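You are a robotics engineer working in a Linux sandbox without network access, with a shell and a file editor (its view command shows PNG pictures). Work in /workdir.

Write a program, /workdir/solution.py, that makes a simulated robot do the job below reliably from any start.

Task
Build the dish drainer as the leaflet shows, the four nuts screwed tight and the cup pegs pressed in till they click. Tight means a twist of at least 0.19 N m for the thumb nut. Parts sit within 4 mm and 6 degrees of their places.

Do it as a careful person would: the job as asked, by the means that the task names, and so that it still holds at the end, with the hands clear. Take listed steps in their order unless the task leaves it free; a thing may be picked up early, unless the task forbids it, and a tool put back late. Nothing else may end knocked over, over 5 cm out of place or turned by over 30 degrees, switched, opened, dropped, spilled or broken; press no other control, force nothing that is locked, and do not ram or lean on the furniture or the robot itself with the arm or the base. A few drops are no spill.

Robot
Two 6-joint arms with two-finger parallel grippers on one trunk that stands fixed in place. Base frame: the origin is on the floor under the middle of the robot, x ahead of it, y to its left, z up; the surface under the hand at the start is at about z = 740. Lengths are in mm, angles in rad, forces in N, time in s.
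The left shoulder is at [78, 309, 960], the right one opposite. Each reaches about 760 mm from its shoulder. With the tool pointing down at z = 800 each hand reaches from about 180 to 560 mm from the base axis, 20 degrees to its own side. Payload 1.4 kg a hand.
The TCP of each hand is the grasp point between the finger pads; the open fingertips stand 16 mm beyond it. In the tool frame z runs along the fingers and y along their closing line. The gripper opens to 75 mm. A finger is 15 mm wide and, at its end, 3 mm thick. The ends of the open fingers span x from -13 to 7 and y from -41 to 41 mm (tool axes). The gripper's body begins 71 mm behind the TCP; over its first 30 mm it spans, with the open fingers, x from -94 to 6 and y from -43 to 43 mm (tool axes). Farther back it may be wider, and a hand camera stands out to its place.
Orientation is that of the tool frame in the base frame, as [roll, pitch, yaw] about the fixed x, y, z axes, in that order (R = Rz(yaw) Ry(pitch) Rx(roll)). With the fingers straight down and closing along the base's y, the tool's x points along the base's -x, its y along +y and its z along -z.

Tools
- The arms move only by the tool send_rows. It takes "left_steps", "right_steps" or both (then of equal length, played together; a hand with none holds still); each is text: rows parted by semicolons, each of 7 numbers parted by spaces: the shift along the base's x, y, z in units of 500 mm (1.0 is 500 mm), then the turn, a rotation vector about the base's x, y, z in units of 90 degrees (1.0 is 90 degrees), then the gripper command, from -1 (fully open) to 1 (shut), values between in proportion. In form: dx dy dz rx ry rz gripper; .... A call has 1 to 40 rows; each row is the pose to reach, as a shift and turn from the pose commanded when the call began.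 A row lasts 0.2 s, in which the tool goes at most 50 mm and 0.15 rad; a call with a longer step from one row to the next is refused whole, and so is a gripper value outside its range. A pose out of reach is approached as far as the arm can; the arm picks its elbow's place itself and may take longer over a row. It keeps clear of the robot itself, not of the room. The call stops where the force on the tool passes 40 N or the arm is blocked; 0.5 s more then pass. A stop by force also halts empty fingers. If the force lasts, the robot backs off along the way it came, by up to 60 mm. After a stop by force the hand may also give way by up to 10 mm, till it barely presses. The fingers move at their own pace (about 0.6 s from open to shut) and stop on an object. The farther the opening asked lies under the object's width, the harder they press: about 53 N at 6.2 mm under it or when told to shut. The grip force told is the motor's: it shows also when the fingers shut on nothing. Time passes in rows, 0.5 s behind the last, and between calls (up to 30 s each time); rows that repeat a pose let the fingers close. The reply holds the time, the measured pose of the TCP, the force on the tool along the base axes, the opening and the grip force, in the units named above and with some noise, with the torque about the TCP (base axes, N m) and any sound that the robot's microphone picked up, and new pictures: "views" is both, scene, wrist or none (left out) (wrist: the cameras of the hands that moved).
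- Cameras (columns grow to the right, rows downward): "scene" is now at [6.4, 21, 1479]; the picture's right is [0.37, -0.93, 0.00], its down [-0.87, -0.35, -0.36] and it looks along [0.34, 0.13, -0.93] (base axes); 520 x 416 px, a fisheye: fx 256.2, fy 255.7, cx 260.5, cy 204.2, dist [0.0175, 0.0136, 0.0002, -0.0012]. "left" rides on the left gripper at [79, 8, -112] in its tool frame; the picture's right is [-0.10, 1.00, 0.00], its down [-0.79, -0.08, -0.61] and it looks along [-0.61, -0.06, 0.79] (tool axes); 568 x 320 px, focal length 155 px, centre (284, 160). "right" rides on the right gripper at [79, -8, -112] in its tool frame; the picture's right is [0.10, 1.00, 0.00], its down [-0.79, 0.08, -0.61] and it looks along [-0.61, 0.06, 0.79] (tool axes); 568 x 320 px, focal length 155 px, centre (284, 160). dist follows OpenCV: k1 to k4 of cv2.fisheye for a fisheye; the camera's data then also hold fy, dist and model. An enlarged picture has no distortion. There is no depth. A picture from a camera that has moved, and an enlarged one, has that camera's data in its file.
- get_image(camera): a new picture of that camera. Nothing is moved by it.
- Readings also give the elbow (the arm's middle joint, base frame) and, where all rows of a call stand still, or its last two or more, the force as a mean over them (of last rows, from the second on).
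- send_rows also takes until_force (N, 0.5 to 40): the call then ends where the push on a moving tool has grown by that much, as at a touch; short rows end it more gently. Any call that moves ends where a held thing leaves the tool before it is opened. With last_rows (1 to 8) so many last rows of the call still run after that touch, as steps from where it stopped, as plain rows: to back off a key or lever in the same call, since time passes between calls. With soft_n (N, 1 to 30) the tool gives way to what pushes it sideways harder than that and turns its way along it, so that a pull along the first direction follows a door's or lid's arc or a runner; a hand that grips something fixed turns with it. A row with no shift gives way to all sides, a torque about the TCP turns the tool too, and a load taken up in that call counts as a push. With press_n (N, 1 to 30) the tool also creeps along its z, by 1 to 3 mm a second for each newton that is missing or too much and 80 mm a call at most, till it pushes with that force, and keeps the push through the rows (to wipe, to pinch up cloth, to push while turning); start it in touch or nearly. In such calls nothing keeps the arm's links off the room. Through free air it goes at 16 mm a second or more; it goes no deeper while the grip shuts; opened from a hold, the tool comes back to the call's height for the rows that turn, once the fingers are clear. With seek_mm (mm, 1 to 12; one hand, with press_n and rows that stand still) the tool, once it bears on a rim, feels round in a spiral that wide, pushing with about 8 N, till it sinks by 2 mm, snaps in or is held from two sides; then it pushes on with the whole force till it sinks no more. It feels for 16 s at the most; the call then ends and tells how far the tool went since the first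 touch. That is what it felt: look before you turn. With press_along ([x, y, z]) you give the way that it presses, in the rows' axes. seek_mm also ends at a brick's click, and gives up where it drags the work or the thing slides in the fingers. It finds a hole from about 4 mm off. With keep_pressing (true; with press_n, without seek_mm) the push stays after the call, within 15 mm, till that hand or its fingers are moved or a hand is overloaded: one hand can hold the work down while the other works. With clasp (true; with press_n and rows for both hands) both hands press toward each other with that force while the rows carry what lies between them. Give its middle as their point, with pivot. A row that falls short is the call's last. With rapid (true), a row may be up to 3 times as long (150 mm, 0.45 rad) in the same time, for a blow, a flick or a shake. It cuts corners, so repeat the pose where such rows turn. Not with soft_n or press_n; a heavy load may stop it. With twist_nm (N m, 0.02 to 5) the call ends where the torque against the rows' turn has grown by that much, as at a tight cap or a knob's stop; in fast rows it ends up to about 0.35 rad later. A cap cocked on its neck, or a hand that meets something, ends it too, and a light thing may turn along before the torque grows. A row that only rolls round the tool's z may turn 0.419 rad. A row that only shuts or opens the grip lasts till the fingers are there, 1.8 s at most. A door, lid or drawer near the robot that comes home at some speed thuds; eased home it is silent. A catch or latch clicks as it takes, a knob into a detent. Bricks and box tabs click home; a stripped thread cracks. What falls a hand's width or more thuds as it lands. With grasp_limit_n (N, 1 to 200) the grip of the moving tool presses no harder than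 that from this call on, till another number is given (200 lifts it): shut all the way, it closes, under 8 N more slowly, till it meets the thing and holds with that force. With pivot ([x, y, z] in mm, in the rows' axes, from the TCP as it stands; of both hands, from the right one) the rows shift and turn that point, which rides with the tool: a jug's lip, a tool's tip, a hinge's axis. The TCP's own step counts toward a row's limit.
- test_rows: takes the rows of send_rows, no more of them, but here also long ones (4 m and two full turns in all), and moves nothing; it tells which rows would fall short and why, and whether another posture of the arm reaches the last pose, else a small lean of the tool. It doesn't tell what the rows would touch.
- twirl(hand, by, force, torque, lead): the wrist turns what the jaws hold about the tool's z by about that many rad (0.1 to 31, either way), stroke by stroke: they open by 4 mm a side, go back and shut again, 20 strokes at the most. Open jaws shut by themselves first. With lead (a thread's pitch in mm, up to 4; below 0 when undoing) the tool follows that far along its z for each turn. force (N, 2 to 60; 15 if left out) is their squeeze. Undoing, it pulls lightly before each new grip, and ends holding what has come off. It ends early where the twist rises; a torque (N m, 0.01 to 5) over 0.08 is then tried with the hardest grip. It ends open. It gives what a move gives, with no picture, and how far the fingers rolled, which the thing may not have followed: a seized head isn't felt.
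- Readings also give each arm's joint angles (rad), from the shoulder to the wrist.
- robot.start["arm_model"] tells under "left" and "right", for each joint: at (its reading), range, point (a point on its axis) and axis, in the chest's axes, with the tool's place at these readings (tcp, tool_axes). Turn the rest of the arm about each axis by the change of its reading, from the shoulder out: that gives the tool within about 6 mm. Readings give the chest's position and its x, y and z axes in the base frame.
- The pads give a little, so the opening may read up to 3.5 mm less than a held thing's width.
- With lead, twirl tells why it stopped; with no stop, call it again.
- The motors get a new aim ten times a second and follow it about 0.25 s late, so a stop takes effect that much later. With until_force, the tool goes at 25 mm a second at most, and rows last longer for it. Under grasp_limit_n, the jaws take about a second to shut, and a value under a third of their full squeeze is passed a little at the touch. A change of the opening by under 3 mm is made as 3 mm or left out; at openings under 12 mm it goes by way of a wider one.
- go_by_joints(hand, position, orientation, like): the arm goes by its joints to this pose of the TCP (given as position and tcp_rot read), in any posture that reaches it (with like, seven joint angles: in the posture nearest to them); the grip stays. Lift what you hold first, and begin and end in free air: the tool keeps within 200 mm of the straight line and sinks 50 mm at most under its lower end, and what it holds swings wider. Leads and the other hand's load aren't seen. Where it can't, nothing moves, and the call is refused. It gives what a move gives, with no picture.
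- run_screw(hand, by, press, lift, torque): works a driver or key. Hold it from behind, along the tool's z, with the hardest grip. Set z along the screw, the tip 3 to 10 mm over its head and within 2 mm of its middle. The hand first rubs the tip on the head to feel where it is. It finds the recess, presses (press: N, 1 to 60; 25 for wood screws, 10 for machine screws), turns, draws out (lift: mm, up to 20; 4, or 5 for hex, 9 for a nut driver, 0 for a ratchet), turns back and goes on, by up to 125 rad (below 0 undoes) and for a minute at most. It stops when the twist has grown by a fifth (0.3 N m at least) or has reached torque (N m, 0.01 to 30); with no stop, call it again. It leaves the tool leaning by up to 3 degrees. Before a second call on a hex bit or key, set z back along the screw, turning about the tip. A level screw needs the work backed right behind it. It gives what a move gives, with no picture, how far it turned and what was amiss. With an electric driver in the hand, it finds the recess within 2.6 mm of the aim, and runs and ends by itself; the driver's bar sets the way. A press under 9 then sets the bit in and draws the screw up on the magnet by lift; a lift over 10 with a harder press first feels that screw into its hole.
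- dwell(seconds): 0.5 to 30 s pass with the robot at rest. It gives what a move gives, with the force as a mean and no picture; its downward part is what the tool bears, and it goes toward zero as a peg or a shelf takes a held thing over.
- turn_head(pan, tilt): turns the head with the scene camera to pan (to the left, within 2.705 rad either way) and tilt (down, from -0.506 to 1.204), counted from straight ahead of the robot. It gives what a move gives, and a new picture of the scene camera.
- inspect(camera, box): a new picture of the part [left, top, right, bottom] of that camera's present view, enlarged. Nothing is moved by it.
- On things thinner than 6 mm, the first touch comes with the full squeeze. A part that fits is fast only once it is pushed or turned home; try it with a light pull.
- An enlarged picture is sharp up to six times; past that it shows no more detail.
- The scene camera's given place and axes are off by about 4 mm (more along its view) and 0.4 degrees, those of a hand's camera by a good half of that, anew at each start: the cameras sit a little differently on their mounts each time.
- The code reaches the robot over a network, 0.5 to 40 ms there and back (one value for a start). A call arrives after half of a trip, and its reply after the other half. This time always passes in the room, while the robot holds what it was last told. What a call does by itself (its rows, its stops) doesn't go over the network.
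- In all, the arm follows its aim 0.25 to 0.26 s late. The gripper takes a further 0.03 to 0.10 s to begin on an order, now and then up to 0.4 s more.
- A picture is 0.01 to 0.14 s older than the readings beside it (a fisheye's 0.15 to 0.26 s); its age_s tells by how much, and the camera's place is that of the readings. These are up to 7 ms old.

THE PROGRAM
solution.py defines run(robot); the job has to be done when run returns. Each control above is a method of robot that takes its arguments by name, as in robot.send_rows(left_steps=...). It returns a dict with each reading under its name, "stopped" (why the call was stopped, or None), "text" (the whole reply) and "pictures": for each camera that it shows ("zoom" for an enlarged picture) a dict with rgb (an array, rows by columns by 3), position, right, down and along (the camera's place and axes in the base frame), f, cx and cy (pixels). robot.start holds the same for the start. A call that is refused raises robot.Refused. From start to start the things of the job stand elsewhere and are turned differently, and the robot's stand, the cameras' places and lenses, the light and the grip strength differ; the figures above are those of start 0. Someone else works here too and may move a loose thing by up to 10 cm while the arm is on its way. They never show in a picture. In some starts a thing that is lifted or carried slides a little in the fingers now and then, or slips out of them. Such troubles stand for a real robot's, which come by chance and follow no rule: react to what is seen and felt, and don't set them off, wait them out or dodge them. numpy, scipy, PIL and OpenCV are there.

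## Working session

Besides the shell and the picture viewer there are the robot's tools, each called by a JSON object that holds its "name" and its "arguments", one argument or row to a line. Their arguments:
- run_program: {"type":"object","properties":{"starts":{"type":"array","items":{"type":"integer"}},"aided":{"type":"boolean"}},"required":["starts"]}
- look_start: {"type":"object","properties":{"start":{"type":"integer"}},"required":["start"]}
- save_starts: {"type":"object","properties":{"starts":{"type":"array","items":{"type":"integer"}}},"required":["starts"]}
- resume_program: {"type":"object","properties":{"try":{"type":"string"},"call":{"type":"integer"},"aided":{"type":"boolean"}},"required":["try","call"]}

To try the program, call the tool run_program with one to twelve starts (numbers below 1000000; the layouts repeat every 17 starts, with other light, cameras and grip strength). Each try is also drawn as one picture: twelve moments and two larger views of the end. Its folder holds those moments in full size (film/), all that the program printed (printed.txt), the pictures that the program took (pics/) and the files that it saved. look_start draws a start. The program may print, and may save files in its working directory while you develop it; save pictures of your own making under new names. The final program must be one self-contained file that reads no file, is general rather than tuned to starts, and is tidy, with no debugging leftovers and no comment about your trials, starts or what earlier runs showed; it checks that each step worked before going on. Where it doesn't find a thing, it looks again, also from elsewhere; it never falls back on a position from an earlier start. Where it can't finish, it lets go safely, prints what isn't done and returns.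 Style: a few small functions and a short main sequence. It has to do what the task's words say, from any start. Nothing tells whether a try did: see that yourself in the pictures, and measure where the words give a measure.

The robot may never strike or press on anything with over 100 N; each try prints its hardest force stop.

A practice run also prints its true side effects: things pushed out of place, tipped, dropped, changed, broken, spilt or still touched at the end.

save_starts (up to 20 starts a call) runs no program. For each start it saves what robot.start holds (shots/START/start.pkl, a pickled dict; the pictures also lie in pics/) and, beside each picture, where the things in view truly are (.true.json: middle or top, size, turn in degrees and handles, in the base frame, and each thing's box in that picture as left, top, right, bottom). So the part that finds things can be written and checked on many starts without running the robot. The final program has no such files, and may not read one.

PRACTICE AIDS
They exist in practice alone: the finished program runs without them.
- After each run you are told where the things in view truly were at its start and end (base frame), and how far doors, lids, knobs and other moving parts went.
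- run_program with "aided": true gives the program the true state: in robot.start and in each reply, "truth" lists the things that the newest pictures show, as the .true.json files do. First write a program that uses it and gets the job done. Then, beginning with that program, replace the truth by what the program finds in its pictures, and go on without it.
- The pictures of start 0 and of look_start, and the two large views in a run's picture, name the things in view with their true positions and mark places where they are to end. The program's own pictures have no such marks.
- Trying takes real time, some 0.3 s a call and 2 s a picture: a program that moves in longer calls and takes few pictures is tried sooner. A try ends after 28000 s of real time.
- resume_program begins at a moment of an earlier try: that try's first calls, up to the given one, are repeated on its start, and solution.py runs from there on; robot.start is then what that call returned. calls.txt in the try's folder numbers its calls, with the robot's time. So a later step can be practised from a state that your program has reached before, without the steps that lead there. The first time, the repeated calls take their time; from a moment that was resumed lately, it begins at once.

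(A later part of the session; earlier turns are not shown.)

```bash
cd /workdir && cat src/d_hand.py src/e_survey.py src/g_world.py
```

```text
# ---------------------------------------------------------------- one arm with its gripper and camera

FULL_OPENING, THINNEST = 75.0, 8.0
TOOL_TO_WRIST = frame(-WRIST_TO_TCP)
PAD = np.array([-1.5, 0, 9])
PLAY = np.array([1.0, 1.0, 1.0, 0.009, 0.009, 0.009])
JOINT_STIFFNESS = np.array([400e3, 400e3, 400e3, 10e3, 10e3, 10e3])
UNKNOWN_ARM = np.array([7.0, 7.0, 7.0, 0.06, 0.06, 0.05])


def tool_pose(point, heading=0.0, tilt=0.0):
    """Fingers down at a point, the camera looking toward the heading, the tips leaning that way by the tilt."""
    return frame(point, rz(heading) @ ry(-tilt) @ DOWN)


def eased(count):
    u = np.arange(1, count + 1) / count
    return 0.3 * u + 0.7 * (u - np.sin(2 * np.pi * u) / (2 * np.pi))


class Hand:
    """Poses given to its methods are true ones; the joints' zero errors and play lie between them and the readings."""

    def __init__(self, robot, name):
        self.robot, self.name = robot, name
        self.zero, self.shift, self.play = np.zeros(6), np.zeros(3), np.eye(4)
        self.sightings, self.errand, self.origin, self.seat = [], None, None, None
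        self.wrist = Body("wrist", np.eye(4))
        self.tool = Body("palm", inv(TOOL_TO_WRIST), self.wrist)
        self.fingers = [Body(kind, np.eye(4), self.tool) for kind in ("finger+", "finger-")]
        self.pinch = Body("pinch", frame(PAD), self.tool)
        self.bodies, self.held, self.grip, self.snapped = [self.tool] + self.fingers, None, -1.0, False
        self.note(robot.start)
        self.aim = self.read
        self.camera = Body("camera", inv(self.read) @ camera_pose(robot.start["pictures"][name]), self.tool)

    def note(self, reply):
        """Takes in the readings of a reply."""
        self.reply, key = reply, self.name + "_"
        self.snapped |= bool(re.search("heard:.*(snap|click)", reply["text"]))
        self.read = frame(reply[key + "position"], Rotation.from_euler("xyz", reply[key + "tcp_rot"]).as_matrix())
        self.opening, self.force = reply[key + "opening"], np.array(reply[key + "contact_force"])
        self.joints = self.joints_near(self.read, np.delete(reply[key + "joint angles"], 2))
        self.wrist.local = self.true_pose(self.joints) @ self.play @ TOOL_TO_WRIST
        for finger, s in zip(self.fingers, (1, -1)):
            finger.local = frame((0, s * max(self.opening, 0) / 2, 0))
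        return reply

    def joints_near(self, T, otherwise, within=0.05):
        q = joints_for(self.name, T)
        return q if abs(q - otherwise).max() < within else otherwise

    def true_pose(self, joints):
        return shifted(chain(self.name, joints + self.zero)[2], self.shift)

    def joints_to(self, T):
        return joints_for(self.name, shifted(T, -self.shift)) - self.zero

    def reading_at(self, T):
        """What the arm would read with the tool truly at T."""
        q = self.joints_to(T @ inv(self.play))
        if np.isnan(q).any():
            raise Trouble(f"the {self.name} hand cannot reach {T[:3, 3].round()}")
        return chain(self.name, q)[2]

    @property
    def pose(self):
        return self.tool.pose

    def send(self, aims, **options):
        for i in range(0, len(aims), 40):
            rows = [np.r_[(T[:3, 3] - self.aim[:3, 3]) / 500, rotvec(T @ inv(self.aim)) / (np.pi / 2), self.grip]
                    for T in aims[i:i + 40]]
            text = ";".join(" ".join(f"{v:.6f}" for v in row) for row in rows)
            try:
                reply = self.note(self.robot.send_rows(**{self.name + "_steps": text}, **options))
            except self.robot.Refused as refusal:
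                raise Trouble(f"a move was refused: {refusal}")
            last, short = aims[i:i + 40][-1], f"{self.name} hand out of reach" in reply["text"]
            self.aim = self.read if reply["stopped"] or short else last
            if self.held and self.opening < THINNEST:
                raise Trouble(f"the {self.held.kind} is not in the {self.name} hand")
            if short and norm(gap(self.read, last) * MM) > 14:
                raise Trouble(f"the {self.name} arm falls short of {last[:3, 3].round()}")
            if reply["stopped"]:
                break
        return reply

    def glide(self, at, pace, hold=1, **options):
        """Follows the aims at(u), u from 0 to 1, at no more than pace mm a row."""
        marks = [at(u) for u in np.linspace(0, 1, 9)]
        steps = np.array([gap(A, B) for A, B in zip(marks, marks[1:])])
        count = int(8 * 1.7 * max(norm(steps[:, :3]).max() / pace, norm(steps[:, 3:]).max() / min(0.12, pace / 200))) + 1
        return self.send([at(u) for u in eased(count)] + [marks[-1]] * hold, **options)

    def swing(self, route, pace=40):
        """Goes through a list of joint postures."""
        self.play = np.eye(4)
        for goal in route:
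            start = self.joints_near(self.aim, self.joints)
            reply = self.glide(lambda u: chain(self.name, start + u * (goal - start))[2], pace, hold=0)
            if reply["stopped"]:
                raise Trouble(f"the {self.name} arm was stopped: {reply['stopped']}")

    def slide(self, aim, pace=20, **options):
        """Moves the aim in a straight line."""
        start, step = self.aim, gap(self.aim, aim)
        return self.glide(lambda u: nudged(start, u * step), pace, **options)

    def go(self, T, pace=20, **options):
        return self.slide(self.reading_at(T), pace, **options)

    def settle(self, T, within=0.6):
        """Goes to T and takes out what the joints' friction leaves, unless something is in the way."""
        goal, idle = self.reading_at(T), self.force
        self.slide(goal if norm(goal[:3, 3] - self.read[:3, 3]) > 3 else self.aim @ inv(self.read) @ goal, 10)
        for _ in range(4):
            miss = (goal - self.read)[:3, 3]
            if norm(miss * (1, 1, 0.5)) < within or norm(self.force - idle) > 16:
                break
            self.send([shifted(self.aim, 0.8 * miss.clip(-5, 5))])

    def relax(self, lift=0.0):
        """Stops pressing on whatever the hand touches."""
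        self.slide(raised(self.read, lift))

    def push(self, force, shift):
        """Bends the soft joints so that the pads push with that much more force, and shifts the aim."""
        points, axes, T = chain(self.name, self.joints)
        bend = np.cross(axes, apply(T, PAD) - points) @ force / JOINT_STIFFNESS
        return self.slide(shifted(chain(self.name, self.joints_near(self.aim, self.joints, 0.4) + bend)[2], shift), 6, hold=2)

    def set_opening(self, width, **options):
        self.grip = float(np.clip(1 - 2 * width / FULL_OPENING, -1, 1))
        return self.send([self.aim] * 2, **options)

    def view(self):
        reply = self.send([self.aim], views="wrist")
        return View(reply["pictures"][self.name], self.camera)

    def keep_play(self):
        """Keeps what a picture has shown about the tool's pose for the next small moves."""
        self.play = inv(self.true_pose(self.joints)) @ self.pose

    def learn(self, information):
        """Refits the joints' zero errors with one more sighting: the tool's pose now, known to that information."""
        noise = np.linalg.inv(information + 1e-6 * np.eye(6)) + np.diag(PLAY ** 2)
        self.sightings.append((self.joints, self.wrist.pose, np.linalg.inv(noise)))
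        prior = np.diag(1 / np.array([0.02, 0.02, 0.02, 0.06, 0.04, 0.04, 4, 4, 1.5]) ** 2)
        for _ in range(3):
            H, g = prior.copy(), -prior @ np.r_[self.zero, self.shift]
            for q, seen, weight in self.sightings:
                points, axes, T = chain(self.name, q + self.zero)
                W = shifted(T, self.shift) @ TOOL_TO_WRIST
                R = W[:3, :3]
                J = np.block([[R.T @ np.cross(axes, points[5] - points).T, R.T], [R.T @ axes.T, np.zeros((3, 3))]])
                miss = gap(W, seen)
                weight = weight / (1 + miss @ weight @ miss / 30)
                H, g = H + J.T @ weight @ J, g + J.T @ weight @ miss
            step = np.linalg.solve(H, g)
            self.zero, self.shift = self.zero + step[:6], self.shift + step[6:]
        self.play = np.eye(4)
        self.note(self.reply)


def enlarge(robot, name, view, points, margin=6.0):
    """An enlarged view around some points; None if they lie outside the view."""
    pixels, depth = view.project(np.reshape(points, (-1, 3)))
    pixels = pixels[(depth > 20) & view.holds(pixels, 0)]
    if not len(pixels):
        return None
    low, high = pixels.min(0) - margin, pixels.max(0) + margin
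    half = view.size / 2 * np.clip(((high - low) / view.size).max(), 1 / 6, 1)
    middle = np.clip((low + high) / 2, half, view.size - half)
    box = [int(v) for v in np.r_[middle - half, middle + half]]
    return View(robot.inspect(camera=name, box=box)["pictures"]["zoom"], view.camera)


# ---------------------------------------------------------------- finding things on the table

CELL, MAP_CORNER, MAP_SIZE = 2.0, np.array([1000.0, 750.0]), (450, 750)
MAP = np.dstack([*(MAP_CORNER[:, None, None] - CELL * np.indices(MAP_SIZE)), np.full(MAP_SIZE, TABLE_Z)])


def blur(image, mm):
    return cv2.GaussianBlur(image.astype(np.float32), (0, 0), mm / CELL)


def top_view(views):
    """Views from one eye, merged into one that looks straight down and evenly lit. Its pixels are the map's cells."""
    rgb, best = np.zeros(MAP.shape, np.float32), np.zeros(MAP_SIZE)
    for view in views:
        pixels, depth = view.project(MAP)
        inside = np.minimum(pixels, view.size - 1 - pixels).min(-1) * (depth > 0)
        better = inside > best
        rgb[better], best[better] = view.sample(pixels)[better], inside[better]
    tints = tint(rgb)
    tints -= np.median(tints[(best > 0) & (abs(MAP[..., :2] - (520, 0)) < (190, 450)).all(-1)], axis=0)
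    plain = (norm(tints[..., 1:]) < 0.2) & (tints[..., 0] > -0.6) & (best > 0)
    tints -= blur(tints * plain[..., None], 60) / (blur(plain, 60)[..., None] + 0.02)
    tints[best == 0] = 0
    rgb = np.exp((tints + PAINT_TINT[PAINT["table"]]) @ np.linalg.inv(TINT).T) - 12
    eye = views[0].camera.place
    cy, cx = (MAP_CORNER - eye[:2]) / CELL + 0.5
    camera = Body("camera", frame(eye, [[0, -1, 0], [-1, 0, 0], [0, 0, -1]]))
    return View({"rgb": rgb.clip(0, 255).astype(np.uint8), "f": (eye[2] - TABLE_Z) / CELL, "cx": cx, "cy": cy}, camera)


def paint_masks(top):
    bright, warm, green = np.moveaxis(tint(top.rgb) - PAINT_TINT[PAINT["table"]], -1, 0)
    grey = (abs(warm + 0.15) < 0.3) & (abs(green) < 0.25)
    ridge, dent = [cv2.morphologyEx(bright, kind, np.ones((9, 9), np.uint8)) for kind in (cv2.MORPH_TOPHAT, cv2.MORPH_BLACKHAT)]
    masks = {"teal": (warm < -0.8) & (green > 0.4), "wood": warm > 0.3,
             "tray": (warm < -0.3) & (green < 0.3) & (bright < -0.2), "black": grey & (bright < -0.7),
             "white": grey & (ridge > 0.1) & (bright > -0.1), "shade": grey & (bright < -0.1),
             "pit": (bright < -0.7) & (dent > 0.15), "table": (abs(warm) < 0.2) & (abs(green) < 0.2) & (bright > -0.7)}
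    return {PAINT[name]: mask for name, mask in {**masks, "chalk": masks["white"]}.items()}


def cells_of(points):
    cells = np.clip((MAP_CORNER - points[..., :2]) / CELL + 0.5, 0, np.array(MAP_SIZE) - 1).astype(int)
    return cells[..., 0], cells[..., 1]


def fill(image, pixels, value):
    cv2.fillConvexPoly(image, cv2.convexHull((pixels.clip(-3000, 3000) * 16).astype(np.int32)), value, shift=4)


def distance_to(mask):
    return cv2.distanceTransform((~mask).astype(np.uint8), cv2.DIST_L2, 5).clip(0, 1e4) * CELL


def covered(top, bodies):
    """The pixels behind some bodies."""
    mask = np.zeros(MAP_SIZE, np.uint8)
    for body in bodies:
        for solid in body.solids:
            pixels, depth = top.project(apply(body.pose, solid.corners))
            if depth.min() > 1:
                fill(mask, pixels, 1)
    return mask > 0


def extent(bodies):
    return np.vstack([apply(body.pose, solid.corners) for body in bodies for solid in body.solids])


def probes(family, paints):
    """Groups of points of one paint that the bodies show from above; last, points of the table around them."""
    points = extent(family)
    x, y = np.linspace(points.min(0) - 14, points.max(0) + 14, 90).T[:2]
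    eye = np.array([x.mean(), y.mean(), 20000])
    rays = unit(corners(x, y, [TABLE_Z]) - eye)
    depth, paint = cast(family, eye, rays)
    hits = eye + rays * np.minimum(depth, eye[2] - TABLE_Z)[:, None]
    clear = ndimage.distance_transform_edt((depth > 9e4).reshape(90, 90), (x[1] - x[0], y[1] - y[0])).ravel()
    wanted = (clear == 0) | (abs(clear - 12) < 4)
    groups = [(p, hits[wanted & (paint == p) & ((hits[:, 2] > TABLE_Z + 60) == high)]) for p in paints for high in (True, False)]
    return [(p, np.random.default_rng(0).permutation(points)[:32]) for p, points in groups if len(points)]


def paint_score(top, masks, groups, turn, shifts):
    """How well the probes lie on pixels of their paints, once turned and then shifted in each of some ways."""
    eye, shares = top.camera.place, []
    for paint, points in groups:
        points = points @ turn.T - eye
        cells = cells_of(eye[:2] + (shifts[:, None, :2] + points[:, :2]) * (TABLE_Z - eye[2]) / points[:, 2:])
        shares.append(masks[paint][cells].mean(1))
    return np.mean(shares[:-1], 0) * (0.4 + 0.6 * shares[-1])


def likely_moves(top, masks, groups, count):
    """The moves over the table that lay the probes best on their paints."""
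    paint, points = groups[0]
    anchor, middle = points[norm(points - points.mean(0)).argmin()], groups[-1][1].mean(0)
    places = top.at_height(np.random.default_rng(0).permutation(np.argwhere(masks[paint] == 1))[:2500, ::-1], anchor[2])
    turns = [rz(yaw) for yaw in np.radians(np.arange(0, 360, 5))]
    score = np.array([paint_score(top, masks, groups, R, places - R @ anchor) for R in turns])
    middles, moves = np.array([places + R @ (middle - anchor) for R in turns]), []
    score[(np.minimum(*[norm(middles - shoulder(hand)) for hand in SIDE]) > 850) | (abs(middles[..., 1]) > 660)] = 0
    while len(moves) < count and score.max(initial=0) > 0.3:
        i, j = np.unravel_index(score.argmax(), score.shape)
        moves.append(frame(places[j] - turns[i] @ anchor, turns[i]))
        score[norm(middles - middles[i, j]) < 20] = 0
    return moves


def sliding(body, mm, rad):
    """The slack of a body that lies on the table."""
    level = abs(body.pose[2, :3])
    return loose(body, mm * (1 - level), rad * level * (body.kind not in ROUND))


def find(top, body, family, known, anywhere):
    """Looks for a body, with all that rides on it, where the known bodies leave room: anywhere, or only where
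    it was. Returns how well it fits."""
    hidden = distance_to(covered(top, known)) < 3
    masks = {paint: np.where(hidden, 0.6, mask) for paint, mask in paint_masks(top).items()}
    trials, scene = [(0.0, body.local)], known + family
    start = body.local = on_table(0, 0) if anywhere else body.local
    groups = probes(family, masks)
    yaws = {"base": (0, 180), "divider": (0, 36, 72, 108, 144)}.get(body.kind, (0,))
    for move, yaw in itertools.product(likely_moves(top, masks, groups, 6), yaws) if anywhere else [(np.eye(4), 0)]:
        body.local = move @ start @ frame(rotation=rz(np.radians(yaw)))
        turn = 0 if body.kind in ROUND else (0.06, 7)
        best_nudge(top, family, body, lattice((12, 9), (12, 9), 0, 0, 0, turn), scene, spacing=3)
        share, _ = fit([top], family, [sliding(body, 8, 0.3)], scene, (3, 2, 2), 2)
        done = body.local @ inv(start)
        score = paint_score(top, masks, groups, done[:3, :3], done[None, :3, 3])[0]
        trials.append((score * np.mean(list(share.values())), body.local))
    quality, body.local = max(trials, key=lambda trial: trial[0])
    return quality


def unexplained(top, known):
    """The pixels that show neither bare table nor a known body."""
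    masks, bright = paint_masks(top), tint(top.rgb)[..., 0]
    busy = (abs(bright - blur(bright, 4)) > 0.1) | masks[PAINT["wood"]] | masks[PAINT["teal"]]
    return busy & (distance_to(covered(top, known)) > 14)


def clutter_heights(top, busy):
    """How high something unknown may stand on each cell. The largest such thing ahead is the leaflet, which leans back."""
    solid = distance_to(distance_to(busy) > 45) > 45
    solid, wall = distance_to(distance_to(~solid) > 14) < 16, MAP[..., 0] > 900
    blobs = ndimage.label(solid & ~wall)[0]
    leaflet = blobs == 1 + np.bincount(blobs[abs(MAP[..., 1]) < 300], minlength=2)[1:].argmax()
    heights, standing = np.full(MAP_SIZE, TABLE_Z, np.float32), solid | wall
    for height in range(10, 290, 10):
        heights[standing] = TABLE_Z + height + 10
        standing &= (solid | wall)[cells_of(top.at_height(top.project(MAP + height * UP)[0], TABLE_Z))]
        standing &= ~leaflet | (CELL * np.cumsum(leaflet[::-1], 0)[::-1] > 0.42 * height)
    return heights


# ---------------------------------------------------------------- what the robot knows of the table

CERTAIN = {"nut": 0.62, "rail": 0.47, "pot": 0.35, "divider": 0.35}


class World:
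    def __init__(self, robot):
        self.robot, self.hands = robot, [Hand(robot, name) for name in SIDE]
        kinds = ["base", "hoop holder", "peg holder", "rail", "rail", "divider", "pot"] + ["nut"] * 4
        self.kit = [Body(kind, on_table(0, 0)) for kind in kinds]
        self.base, hoops, pegs = self.kit[:3]
        self.kit += [Body("tall hoop" if i > 2 else "low hoop", frame((42 * (i - 2.5), 0, 5)), hoops) for i in range(6)]
        self.kit += [Body("peg", frame((55 * i, 0, 5)), pegs) for i in (-1, 0, 1)]
        self.trunk, self.lost, self.untight = Body("trunk", np.eye(4)), set(self.kit[:len(kinds)]), []
        self.clutter, self.table = np.full(MAP_SIZE, TABLE_Z, np.float32), np.zeros(MAP_SIZE, bool)
        self.holders, self.slid, self.stuck = [hoops, pegs], {body: np.zeros(3) for body in self.kit}, set()
        self.unseen, self.step, self.whim = collections.Counter(), None, 0

    def standing(self, without=()):
        gone = [*without, *self.lost, *[hand.tool for hand in self.hands]]
        return [body for body in self.kit if not any(body.rides_on(other) for other in gone)] + [self.trunk]

    def missing(self):
        return [body for body in self.kit if body in self.lost and body.kind not in SLENDER]

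    def scene(self):
        return self.standing() + [body for hand in self.hands for body in hand.bodies + [hand.held] if body]

    def family(self, body):
        return [other for other in self.kit if other.rides_on(body)]


def travel(world, hand, goal, opening=None):
    """Takes a hand to a pose, with the other one out of the way."""
    for other in world.hands:
        if other is not hand:
            park(world, other)
    move(world, hand, goal, opening)


def move(world, hand, goal, opening=None):
    stops = plan_route(Room(world), hand, goal, max(hand.opening, opening or 0))
    if norm(hand.true_pose(stops[0])[:3, 3] - hand.pose[:3, 3]) > 5:
        hand.go(hand.true_pose(stops[0]), 25)
    if opening is not None:
        hand.grip = 1 - 2 * opening / FULL_OPENING
    hand.swing(stops[1:])
    hand.go(goal, 20)


def park(world, hand):
    s = SIDE[hand.name]
    aside = tool_pose(shoulder(hand.name) + (50, s * 240, 60), 1.35 * s, 0.35)
    if norm(hand.pose[:3, 3] - aside[:3, 3]) > 30:
        move(world, hand, aside)


def search(world, top, bodies, anywhere=True):
    """Looks for some things in a view from above. Those that it does not show are lost."""
    for body in bodies:
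        world.lost.add(body)
        before = body.local
        quality = find(top, body, world.family(body), world.scene(), anywhere)
        if not anywhere and norm(gap(before, body.local) * MM) < 14:
            body.local = before
        debug("find" if anywhere else "check", body.kind, round(quality, 2), body.place)  # DEV
        if quality > CERTAIN.get(body.kind, 0.2):
            world.lost.remove(body)


def map_table(world, top):
    """Notes where the table is sure to be, and what else stands around."""
    busy = unexplained(top, world.scene())
    if not any(way.any() for way in world.slid.values()):
        points = extent(world.standing()[:-1])
        box = hull_mask(corners(*zip(points.min(0), points.max(0))))
        world.table |= hull_mask(points) | (box & (distance_to(busy) > 10) & paint_masks(top)[PAINT["table"]])
    world.clutter = clutter_heights(top, busy & (MAP[..., 0] > MAP[world.table][:, 0].min()))


def survey(world):
    """Finds all that stands on the table with the head's camera."""
    for hand in world.hands:
        park(world, hand)
    world.robot.turn_head(pan=0.0, tilt=1.0)
    boxes = [[left, top, left + 110, top + 110] for top in (100, 200) for left in (55, 155, 255, 355)]
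    pictures = [world.robot.inspect(camera="scene", box=box)["pictures"]["zoom"] for box in boxes]
    top = top_view([View(picture, Body("camera", camera_pose(picture))) for picture in pictures])
    in_view = distance_to(covered(top, [world.trunk])) > 12
    search(world, top, [b for b in world.standing()[:-1] if b.parent is None and in_view[cells_of(b.place)]], False)
    search(world, top, world.missing())
    snap([top], world.standing()[:-1], world, "survey")  # DEV
    if world.base in world.lost:
        raise Trouble("the base is not to be seen")
    map_table(world, top)


def search_by_hand(world):
    """Looks for the lost things with the hands' cameras, first where the robot hides the table from its head."""
    for x, y in itertools.product((210, 400, 600), (-100, 100, -330, 330)):
        hand = world.hands[y < 0]
        if world.missing() and not hand.held:
            for pose in viewpoints(world, hand, np.array([x, y, TABLE_Z]), 1, (150, 200)):
                travel(world, hand, pose)
                top = top_view([hand.view()])
                search(world, top, world.missing())
                snap([top], world.standing()[:-1], world, "hand")  # DEV


def calibrate_camera(world, hand):
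    """Finds how the camera sits on the gripper, by the fingertips."""
    hand.set_opening(60)
    view, slack = hand.view(), [loose(hand.camera, 2, 2, 2, 0.003, 0.003, 0.003)]
    fit([view], hand.fingers, slack, world.scene(), (4, 3, 2), 2)
    tips = [apply(finger.pose, (0, 0, z)) for finger in hand.fingers for z in (16, -20)]
    share, _ = fit([enlarge(world.robot, hand.name, view, tips)], hand.fingers, slack, world.scene(), (5, 3, 2))
    debug("camera", gap(slack[0][1], hand.camera.local) * K, list(share.values()))  # DEV


def viewpoints(world, hand, target, count, heights):
    """Poses, as unlike each other as may be, from which the hand's camera has a good view of a point."""
    rng, room = np.random.default_rng(0), Room(world)
    draws = rng.uniform((-280, -250, heights[0], -np.pi, -0.25), (60, 250, heights[1], np.pi, 0.45), (1500, 5))
    poses = np.array([tool_pose(target + draw[:3], *draw[3:]) for draw in draws])
    seen = (np.linalg.inv(poses @ hand.camera.local) @ np.r_[target, 1])[:, :3]
    postures = hand.joints_to(poses)
    off_axis = np.arccos(unit(seen) @ unit(np.array([0, -0.3, 1])))
    cost = strain(postures) + off_axis + norm(seen) / 500
    good = np.argsort(cost)[:250]
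    good = good[np.isfinite(cost[good]) & (off_axis[good] < 0.5) & (room.clearance(poses[good], hand_skin(60), True) > 30)]
    chosen = list(good[:1])
    while 0 < len(chosen) < count:
        unlike = norm((postures[good, None] - postures[chosen]) * (2, 1, 1, 1.5, 1.5, 1)).min(1)
        chosen.append(good[(unlike - cost[good]).argmax()])
    return sorted(poses[chosen], key=lambda T: hand.joints_to(T)[5])


def calibrate_arm(world, hand):
    """Finds the errors of an arm's joints from views of the base."""
    base, hand.sightings = world.base, []
    for pose in viewpoints(world, hand, base.place, 7, (160, 220)):
        travel(world, hand, pose)
        view, slack, scene = hand.view(), [loose(hand.wrist, 2 * UNKNOWN_ARM)], world.scene()
        before = hand.pose  # DEV
        best_nudge(view, [base], hand.wrist, lattice(0, 0, 0, (0.12, 17), (0.12, 17), (0.09, 5)), scene, blur=2, spacing=6)
        fit([view], [base], slack, scene, (6, 4, 3))
        halves = [apply(base.pose, corners(x, (-110, 110), (0, 40))) for x in ((-150, 0), (0, 150))]
        views = [v for v in (enlarge(world.robot, hand.name, view, half) for half in halves) if v]
        share, information = fit(views or [view], [base], slack, scene, (4, 3, 2))
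        debug(hand.name, "share %.2f" % share[base], hand.pose[:3, 3] - before[:3, 3], rotvec(hand.pose @ inv(before)) * 1e3)  # DEV
        if share[base] > 0.6:
            hand.learn(information * 0.1)
    debug("zero", hand.zero * 1e3, hand.shift)  # DEV
    if len(hand.sightings) < 4:
        raise Trouble(f"the {hand.name} hand does not see the base where it should be")
```

```bash
cd /workdir && cat src/f_plan.py src/i_main.py
```

```text
# ---------------------------------------------------------------- planning

Grip = collections.namedtuple("Grip", "height opening width headings turns offsets give lift entry rim seated")
EVERY_WAY, BOTH_WAYS = np.arange(0, 360, 15), (0, 180)
TWIST = [15, -15, 30, -30]
# Where the pads take each part and how far askew they may, only to move it over the table; the heights that clear its seats;
# how much too high it rests on the rim of its place, and under which height it must be inside.
GRIPS = {"rail": Grip(11, 36, 24, (0,), BOTH_WAYS, (0, 25, -25, 50, -50), [], 15, 37, None, 6),
         "nut": Grip(9.5, 38, 25, (0,), EVERY_WAY, (0,), [], 15, 11, 5.3, 2.6),
         "tall hoop": Grip(116, 26, 12, (90,), BOTH_WAYS, (0,), [], 36, 27, 20, 10),
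         "low hoop": Grip(82, 26, 12, (90,), BOTH_WAYS, (0,), [], 36, 27, 20, 10),
         "peg": Grip(85, 34, 16, (0,), EVERY_WAY, (0,), [], 22, 21, 14.5, 9.5),
         "pot": Grip(68, 75, 56, (0,), EVERY_WAY, (0,), [], 15, 16, 9.2, 4.6),
         "divider": Grip(85, 40, 22, (0, 90), BOTH_WAYS, (0,), TWIST, 15, 84, 76, 10),
         "rim": Grip(17.5, 20, 4, (0,), BOTH_WAYS, (0, 15, -15, 30, -30), [], 25, 25, None, None)}
TILTS = np.radians([-20, -10, 0, 10, 20, 28, 35, 42, 48, 52, 55, 58, 63])
SLIDE, ASTRAY, OVERHANG = 16, 38.0, {"base": 36, "hoop holder": 60}
Transfer = collections.namedtuple("Transfer", "cost hand part take hold")
NO_WAY = Transfer(np.inf, None, None, None, None)


@functools.lru_cache(None)
def skin(kind):
    """Points all over a shape's surface."""
    points = []
    for solid in SHAPES[kind]:
        low, high = solid.corners.min(0), solid.corners.max(0)
        grid = corners(*[np.linspace(a + 0.1, b - 0.1, int((b - a) / 9) + 2) for a, b in zip(low, high)])
        depth = (grid @ solid.planes[:, :3].T + solid.planes[:, 3]).max(1)
        points += [grid[(depth < 0) & (depth > -5)]] + [np.linspace(a, b, int(norm(b - a) / 8) + 2) for a, b in solid.ends]
    points = np.vstack(points)
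    return points[np.unique(np.round(points / 4), axis=0, return_index=True)[1]]


def hand_skin(opening):
    return np.vstack([skin("finger+") + (0, opening / 2, 0), skin("finger-") - (0, opening / 2, 0), skin("palm")])


def grasp(point, heading, tilt):
    """The tool's pose that has a point between the pads; nearer their tips where the tool leans far."""
    return tool_pose(point, heading, tilt) @ frame(-PAD - np.clip(17 * tilt - 13, 0, 3.5) * UP)


def map_pixels(points):
    return (MAP_CORNER - points[:, :2])[:, ::-1] / CELL


def hull_mask(points):
    mask = np.zeros(MAP_SIZE, np.uint8)
    fill(mask, map_pixels(points), 1)
    return mask > 0


class Room:
    """The heights of all that stands around, widened by a tight and by a roomy margin.
    After a setback its costs are shuffled a little, so that the next try is not the same."""

    def __init__(self, world, without=()):
        heights = world.clutter.copy()
        solids = [apply(body.pose, solid.corners) for body in world.standing(without) for solid in body.solids if solid.bulk]
        for points in sorted(solids, key=lambda points: points[:, 2].max()):
            fill(heights, map_pixels(points), float(points[:, 2].max()))
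        self.heights, self.whim = np.maximum(heights, world.clutter), world.whim
        self.tight, self.roomy = [cv2.dilate(self.heights, cv2.getStructuringElement(cv2.MORPH_ELLIPSE, (k, k))) for k in (3, 13)]

    def clearance(self, poses, points, roomy=False):
        """How far some points, which ride on the poses, stay above things and off the robot's plate."""
        p = points @ np.swapaxes(poses[..., :3, :3], -1, -2) + poses[..., None, :3, 3]
        x, z = p[..., 0], p[..., 2]
        plate = np.hypot(np.maximum(x - PLATE_X, 0), z - z.clip(*PLATE_Z)) - PLATE_MARGIN
        return np.minimum(z - (self.roomy if roomy else self.tight)[cells_of(p)], plate).min(-1)

    def cost(self, hand, poses, opening, lift):
        """How awkward it is for a hand to come down by the lift to each pose; infinite if it cannot."""
        cost = np.maximum(strain(hand.joints_to(poses)), strain(hand.joints_to(raised(poses, lift))))
        fine, points = np.isfinite(cost), hand_skin(opening)
        tight, roomy = self.clearance(poses[fine], points), self.clearance(poses[fine], points[points[:, 2] < -15], True)
        cost[fine] += np.where(tight < -0.5, np.inf, np.clip(1 - roomy / 10, 0, 1.5))
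        return cost + min(self.whim, 1) * np.random.default_rng(self.whim).random(cost.shape)


def exits(room, hand, T, points):
    """Postures with room around them that lie in a straight, rising line from a pose; and the length of each line."""
    inward = unit((shoulder(hand.name) - T[:3, 3]) * (1, 1, 0))
    ways = [UP, UP + 0.4 * inward, UP + inward, UP + (0.7, 0, 0), UP + (2, 0, 0)]
    for height, way in [(0, UP), *itertools.product((20, 45, 75, 110, 150, 200), ways)]:
        poses = np.array([shifted(T, u * way) for u in np.linspace(0, height, height // 8 + 1)])
        postures, clear = hand.joints_to(poses), room.clearance(poses, points)
        reachable = np.isfinite(postures[-1]).all() and np.isfinite(strain(postures[1:], 0.02)).all()
        if reachable and clear.min() >= min(clear[0], 2) and room.clearance(poses[-1], points, True) > 12:
            yield postures[-1], height * (1 + norm(way - UP)) / 2


def tilt_cost(tilt):
    return (np.maximum(abs(tilt), -1.5 * tilt) / 0.6) ** 2


def turns_of(kind):
    return np.array([frame(rotation=rz(a)) for a in np.radians(GRIPS[kind].turns)])


def plan_transfer(room, hands, part, goal, room_there=None):
    """The easiest way for one hand to take a part and set it at a goal: the tool's pose there and on the part."""
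    grip, best = GRIPS[part.kind], NO_WAY._replace(part=part)
    ways = list(itertools.product(np.radians(grip.headings), TILTS, grip.offsets))
    holds = np.array([grasp((x, 0, grip.height), heading, tilt) for heading, tilt, x in ways])
    variants = turns_of(part.kind) @ holds[:, None]
    onto_table = goal[2, 3] < TABLE_Z + 1
    gives = np.radians([0] + grip.give * bool(onto_table))
    takes = part.pose @ np.array([frame(rotation=rz(a)) for a in gives]) @ variants[:, :, None]
    way_cost = np.array([tilt_cost(tilt) + (x / 45) ** 2 for _, tilt, x in ways])
    entry = 15 if onto_table else grip.entry
    for hand in hands:
        take = (room.cost(hand, takes, grip.opening, grip.lift) + (gives / 0.3) ** 2).reshape(len(ways), -1)
        cost = way_cost + take.min(1) + (room_there or room).cost(hand, goal @ variants, grip.width + 6, entry + 8).min(1)
        for i in cost.argsort()[:4]:
            pose = takes[i].reshape(-1, 4, 4)[take[i].argmin()]
            if cost[i] < best.cost and any(exits(room, hand, raised(pose, grip.lift), hand_skin(grip.opening))):
                best = Transfer(cost[i], hand, part, pose, holds[i])
    return best


def stretch(*places):
    """How far one arm has to stretch to get to all these places."""
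    return np.min([sum(np.maximum(norm((p - shoulder(hand))[..., :2]) - 430, 0) for p in places) for hand in SIDE], 0) / 80


def plan_rest(world, part, goal=None, avoid=None):
    """A free place on the table to set a part down: out of a mask's way, or on the way to a goal."""
    room, here = Room(world, [part]), part.pose
    taken = (room.heights > TABLE_Z) | ~world.table | (avoid if avoid is not None else False)
    space = distance_to(taken)[::10, ::10].ravel()
    spots = MAP[::10, ::10].reshape(-1, 3)
    rank = stretch(spots, part.place) + stretch(spots, spots if goal is None else goal[:3, 3])
    rank += np.maximum(60 - space, 0) / 20 + norm(spots - part.place) / 400
    rank[(space < min(GRIPS[part.kind].width, 30) + 5) | (norm(spots - part.place) < 30)] = np.inf
    best = (np.inf, None, None)
    for _ in range(14):
        i = rank.argmin()
        if np.isinf(rank[i]):
            break
        for yaw in {yaw_of(here), yaw_of(here if goal is None or part.kind in ROUND else goal)}:
            spot = on_table(*spots[i, :2], yaw)
            if room.clearance(spot, skin(part.kind), True) < -1:
                continue
            first = plan_transfer(room, world.hands, part, spot)
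            cost = first.cost + rank[i] / 2
            if goal is not None and cost < best[0]:
                cost += plan_transfer(room, world.hands, Body(part.kind, spot), goal).cost
            best = min(best, (cost, first, spot), key=lambda option: option[0])
        rank[norm(spots - spots[i]) < 45] = np.inf
    return best


def free_spot(world, hand):
    """The roomiest place on the table within a hand's easy reach."""
    space = distance_to((Room(world).heights > TABLE_Z) | ~world.table) - abs(norm((MAP - shoulder(hand.name))[..., :2]) - 380) / 3
    return on_table(*MAP[np.unravel_index(space.argmax(), MAP_SIZE)][:2], yaw_of(hand.held.pose))


def small_things(world, but):
    return [b for b in world.standing([but]) if b.parent is None and b.kind in ("nut", "pot", "divider")]


def in_way(thing, shifts, other):
    """For each of some shifts of a thing, whether another, small one lies in its way."""
    path = shifts[:, None] * np.linspace(0.1, 1, 12)[:, None]
    beside = abs(apply(inv(thing.pose), other.place - path)[..., :2]) - skin(thing.kind)[:, :2].max(0)
    now = abs(apply(inv(thing.pose), other.place)[:2]) - skin(thing.kind)[:, :2].max(0)
    return norm(beside.clip(0)).min(1) < min(norm(skin(other.kind)[:, :2]).max() + 12, norm(now.clip(0)) - 0.5)


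def slide_costs(world, thing, shifts):
    """What it costs to clear the way for each of some shifts of a thing; infinite if it would meet something large,
    end hard by a loose rail or under the robot, or hang too far over the table's edge."""
    small, side = small_things(world, thing), np.linspace(-1, 1, 21)
    edge = np.vstack([corners(side, (-1, 1), [0]), corners((-1, 1), side, [0])]) * (skin(thing.kind).max(0) + 3)
    path, cost = shifts[:, None] * np.linspace(0, 1, 12)[:, None], np.zeros(len(shifts))
    rails = [hull_mask(extent([b])) for b in world.standing([thing, world.base]) if b.kind == "rail"]
    tests = [(Room(world, [thing] + small).heights > TABLE_Z, edge, path), (MAP[..., 0] < 215, edge, path[:, [0, -1]]),
             (distance_to(world.table) > OVERHANG.get(thing.kind, 12), edge, path[:, [0, -1]])]
    for mask, points, where in tests + [(distance_to(rail) < 14, edge, path[:, [0, -1]]) for rail in rails]:
        touching = mask[cells_of(apply(thing.pose, points) + where[:, :, None])].sum(-1)
        cost[(touching > touching[:, :1]).any(1)] = np.inf
    for other in small:
        cost[in_way(thing, shifts, other)] += np.inf if other in world.stuck or thing.kind in GRIPS else 1.5
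    return cost


def plan_shift(world, jobs):
    """Where to slide the base so that jobs (hands, point on the base, weight) come within easy reach."""
    shifts = corners(np.arange(-220, 31, 10), np.arange(-200, 201, 10), [0])
    cost = (norm(shifts) > 0) * 2 * len(world.family(world.base)) + norm(shifts) / 150 + slide_costs(world, world.base, shifts)
    for hands, point, weight in jobs:
        reach = np.min([norm((apply(world.base.pose, point) + shifts - shoulder(hand))[:, :2]) for hand in hands], 0)
        cost += weight * (np.maximum(reach - 450, 0) / 50) ** 2
    return shifts[cost.argmin()]


def plan_drag(world, thing, shift):
    """The easiest way to slide a thing: the base by its rim, a holder by what it holds, a part by itself."""
    handles, lead = [body for body in world.family(thing) if body.kind in GRIPS], np.zeros(3)
    if thing is world.base:
        way = shift @ thing.pose[:3, :3]
        lead = way / (abs(way[:2]) / (148, 108)).max()
        handles = [Body("rim", frame((np.clip(lead[0], -125, 125), np.copysign(108, way[1]), 0)), thing),
                   Body("rim", frame((np.copysign(148, way[0]), np.clip(lead[1], -85, 85), 0), rz(np.pi / 2)), thing)]
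    plans = [plan_transfer(Room(world, [h]), world.hands, h, shifted(h.pose, shift), Room(world, [thing] + small_things(world, thing)))
             for h in handles]
    return min(plans, default=NO_WAY, key=lambda plan: plan.cost + norm(plan.part.place - apply(thing.pose, lead)) / 40)


def plan_room(world, part, cost_then):
    """Which neighbour of a part to slide, and how, so that a cost falls most.
    A holder goes far only if it will still hold something to pull it back by."""
    best = (np.inf, None, None)
    for thing in [b for b in world.standing()[:-1] if b.parent is None and b is not part]:
        here, far = thing.local, thing in world.holders and any(b.kind != part.kind for b in world.family(thing)[1:])
        if norm(apply(here, skin(thing.kind)) - part.place).min() > 150 and thing is not world.base:
            continue
        shifts = lathe(0, 0, [(32, 0)] + [(60, 0), (90, 0), (120, 0)] * far, 8) @ here[:3, :3].T
        for shift, cost in zip(shifts, slide_costs(world, thing, shifts) + norm(shifts) / 150):
            astray = thing in world.holders and norm(world.slid[thing] + shift) > ASTRAY
            if cost < best[0] and (far or not astray):
                thing.local = shifted(here, shift)
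                cost, thing.local = cost + cost_then() + 0.6 * astray, here
                if cost < best[0]:
                    best = min(best, (cost + plan_drag(world, thing, shift).cost / 2, thing, shift), key=lambda option: option[0])
    return best


def plan_strokes(room, hands, nut):
    """The hand, its tilt and the range of headings for turning a nut clockwise."""
    headings, best = np.radians(np.arange(360, -360, -6)), (np.inf, None, 0, 0, 0)
    for hand, tilt in itertools.product(hands, TILTS[TILTS > -0.1]):
        poses = np.array([grasp(nut + GRIPS["nut"].height * UP, heading, tilt) for heading in headings[:60]])
        cost = np.tile(room.cost(hand, poses, 34, 25), 2)
        for steps in range(6, 27, 2):
            worst = np.lib.stride_tricks.sliding_window_view(cost, steps + 1).max(1)
            i = worst.argmin()
            if worst[i] + tilt_cost(tilt) + 30 / steps < best[0]:
                best = (worst[i] + tilt_cost(tilt) + 30 / steps, hand, tilt, headings[i], headings[i + steps])
    return best


def plan_route(room, hand, goal, opening):
    """Joint postures that lead the hand, and what it holds, from above where it is to above a goal."""
    points = hand_skin(opening)
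    if hand.held:
        held = apply(hand.held.pose, skin(hand.held.kind))
        points = np.vstack([points, apply(inv(hand.pose), np.vstack([held, held - 0.6 * SLIDE * UP]))])
    starts, ends = [list(exits(room, hand, T, points)) for T in (hand.pose, goal)]
    draws = np.random.default_rng(0).uniform((220, -150, 830, -2.6, -0.1), (520, 480, 1100, 2.6, 0.6), (300, 5))
    poses = np.array([tool_pose(draw[:3] * (1, SIDE[hand.name], 1), *draw[3:]) for draw in draws])
    poses = poses[np.isfinite(strain(hand.joints_to(poses)))]
    stops = np.array([q for q, _ in ends + starts] + list(hand.joints_to(poses[room.clearance(poses, points, True) > 20])))
    length = norm((stops[:, None] - stops) * (400, 350, 300, 200, 200, 130)) + 40
    to_go = (length[:, :len(ends)] + [extra for _, extra in ends]).min(1, initial=np.inf)
    to_go[:len(ends)] = [extra for _, extra in ends]
    queue, reached = sorted((extra + to_go[i], extra, [i]) for i, (_, extra) in enumerate(starts, len(ends))), set()
    for _ in range(6000):
        if not queue or not ends:
            break
        _, so_far, path = heapq.heappop(queue)
        if path[-1] in reached:
            continue
        if len(path) > 1:
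            leg = np.linspace(*stops[path[-2:]], int(length[path[-2], path[-1]] / 16))[1:-1]
            if any(room.clearance(hand.true_pose(q), points, True) < 12 for q in [*leg[2::4], *leg]):
                continue
        if path[-1] < len(ends):
            return stops[path]
        reached.add(path[-1])
        for i, step in enumerate(length[path[-1]]):
            if i not in reached:
                heapq.heappush(queue, (so_far + step + to_go[i], so_far + step, path + [i]))
    raise Trouble(f"the {hand.name} hand finds no free way to {goal[:3, 3].round()}")


# ---------------------------------------------------------------- the leaflet's steps

STEPS = {"rail": [(0, y, FLOOR) for y in RAIL_Y],
         "nut": [(x, y, FLOOR + RAIL_HEIGHT + THREAD) for x in (-STUD_X, STUD_X) for y in RAIL_Y],
         "tall hoop": [(x, np.mean(RAIL_Y), FLOOR) for x in HOOP_X[:3]],
         "low hoop": [(x, np.mean(RAIL_Y), FLOOR) for x in HOOP_X[3:]],
         "peg": [(x, y, FLOOR) for x, y in SOCKETS],
         "pot": [(*RING, FLOOR)],
         "divider": [(*RING, FLOOR + 4)]}


def spare(world, kind):
    return [b for b in world.standing() if b.kind == kind and b.parent is not world.base]


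def open_places(world, kind):
    built = [b.local[:3, 3] for b in world.kit if b.kind == kind and b.parent is world.base]
    return [place for place in STEPS[kind] if all(norm(place - other) > 12 for other in built)]


def jobs_left(world, now):
    jobs = []
    for kind in STEPS:
        sides = {"left" if b.place[1] > 0 else "right" for b in spare(world, kind)}
        hands = list(SIDE) if kind == "nut" or not sides else sides
        jobs += [(hands, place, 1 if kind == now else 0.5) for place in open_places(world, kind)]
    return jobs


def choose_places(world, kind, parts):
    """The places to fill next: the farthest from the parts first, so that nothing is in the way later."""
    places, side = open_places(world, kind), shoulder("left" if parts[0].place[1] > 0 else "right")
    return places if kind == "nut" else [max(places, key=lambda place: norm(apply(world.base.pose, place) - side))]


def easiest(world, parts):
    """The easiest transfer of one of some like parts into the drainer, and its place there."""
    places = [frame(place) for place in choose_places(world, parts[0].kind, parts)]
    options = [(plan_transfer(room, world.hands, part, world.base.pose @ goal), goal)
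               for part in parts for room in [Room(world, [part])] for goal in places]
    return min(options, key=lambda option: option[0].cost)


def add_part(world, kind):
    """Builds in the easiest part of a kind. If even that is awkward, hands it on by way of the table or makes room for it."""
    base, parts = world.base, spare(world, kind)
    if not parts:
        raise Trouble(f"no {kind} is to be found")
    plan, goal = easiest(world, parts)
    debug("plan", kind, plan.cost, plan.hand and plan.hand.name, plan.part.place, goal[:3, 3])  # DEV
    if plan.cost > 3 and not plan.part.parent:
        cost, first, spot = plan_rest(world, plan.part, base.pose @ goal)
        if cost < plan.cost:
            debug("relay", cost, spot[:3, 3])  # DEV
            return carry(world, first, spot, None)
    if plan.cost > 3:
        cost, thing, shift = plan_room(world, plan.part, lambda: easiest(world, [plan.part])[0].cost)
        if cost + 1.2 < plan.cost:
            debug("relay", cost)  # DEV
            return slide_aside(world, thing, shift)
    if not plan.hand:
        raise Trouble(f"no hand can bring a {kind} to its place")
    carry(world, plan, goal, base)


def do_step(world, kind):
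    """Builds in all parts of one kind; each nut or peg is made fast before the next is fetched."""
    if world.step != kind:
        return_holders(world)
        world.step = kind
    world.stuck.clear()
    while not slide_aside(world, world.base, plan_shift(world, jobs_left(world, kind))):
        continue
    for _ in range(20):
        checkpoint(world, f"{kind}{len(open_places(world, kind))}{'s' * len(world.untight)}")  # DEV
        if world.untight:
            {"nut": screw, "peg": press}[kind](world, world.untight[0])
            world.untight.pop(0)
        elif open_places(world, kind):
            add_part(world, kind)
        else:
            return
        world.whim = 0
    raise Trouble(f"the {kind}s get no nearer to their places")


def build(world):
    """Goes through the leaflet's steps from wherever the work stands."""
    for hand in world.hands:
        if hand.held:
            give(world, hand, *hand.errand)
    for kind in STEPS:
        if open_places(world, kind) or any(part.kind == kind for part in world.untight):
            checkpoint(world, kind)  # DEV
            do_step(world, kind)
    checkpoint(world, "end")  # DEV
    hoops = [b for b in world.standing() if b.kind == "tall hoop"]
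    for _ in range(3):
        if not [hoop for hoop in sorted(hoops, key=lambda b: -b.local[0, 3]) if straighten(world, hoop)]:
            break


def get_ready(world):
    """Frees the hands from where they are, takes stock of the table and makes sure of the arms."""
    for hand in world.hands:
        back_off(world, hand)
    survey(world)
    for hand in world.hands:
        if len(hand.sightings) < 4:
            calibrate_camera(world, hand)
            calibrate_arm(world, hand)
    search_by_hand(world)


def attempt(*steps):
    """Runs some steps till one fails. Tells whether all worked."""
    try:
        for step in steps:
            step()
        return True
    except Trouble as trouble:
        print("Setback:", trouble)
        debug("SETBACK", trouble, [f.name for f in traceback.extract_tb(trouble.__traceback__)][1:], CALLS[0])  # DEV
        return False


def leave_off(world, hand):
    """Sets down what a hand still holds, where it came from or else on the table, and takes the hand away."""
    attempt(lambda: back_off(world, hand))
    if hand.held:
        attempt(lambda: give(world, hand, *hand.origin))
    if hand.held:
        attempt(lambda: back_off(world, hand), lambda: give(world, hand, free_spot(world, hand), None))
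    attempt(lambda: back_off(world, hand), lambda: park(world, hand))


def left_to_do(world):
    return ([f"{kind} not built in" for kind in STEPS for _ in open_places(world, kind)]
            + [f"{part.kind} not fast" for part in world.untight]
            + [f"{holder.kind} not put back" for holder in world.holders if norm(world.slid[holder]) > 50])


def run(robot, world=None):
    world, setbacks = world or World(robot), collections.Counter()
    while max(setbacks.values(), default=0) < 7 and not attempt(lambda: get_ready(world), lambda: build(world)):
        setbacks[len(left_to_do(world))] += 1
        world.whim = setbacks[len(left_to_do(world))] - 1
    for hand in world.hands:
        leave_off(world, hand)
    print("Not done: " + ", ".join(left_to_do(world)) if left_to_do(world) else "The drainer is built.")
```

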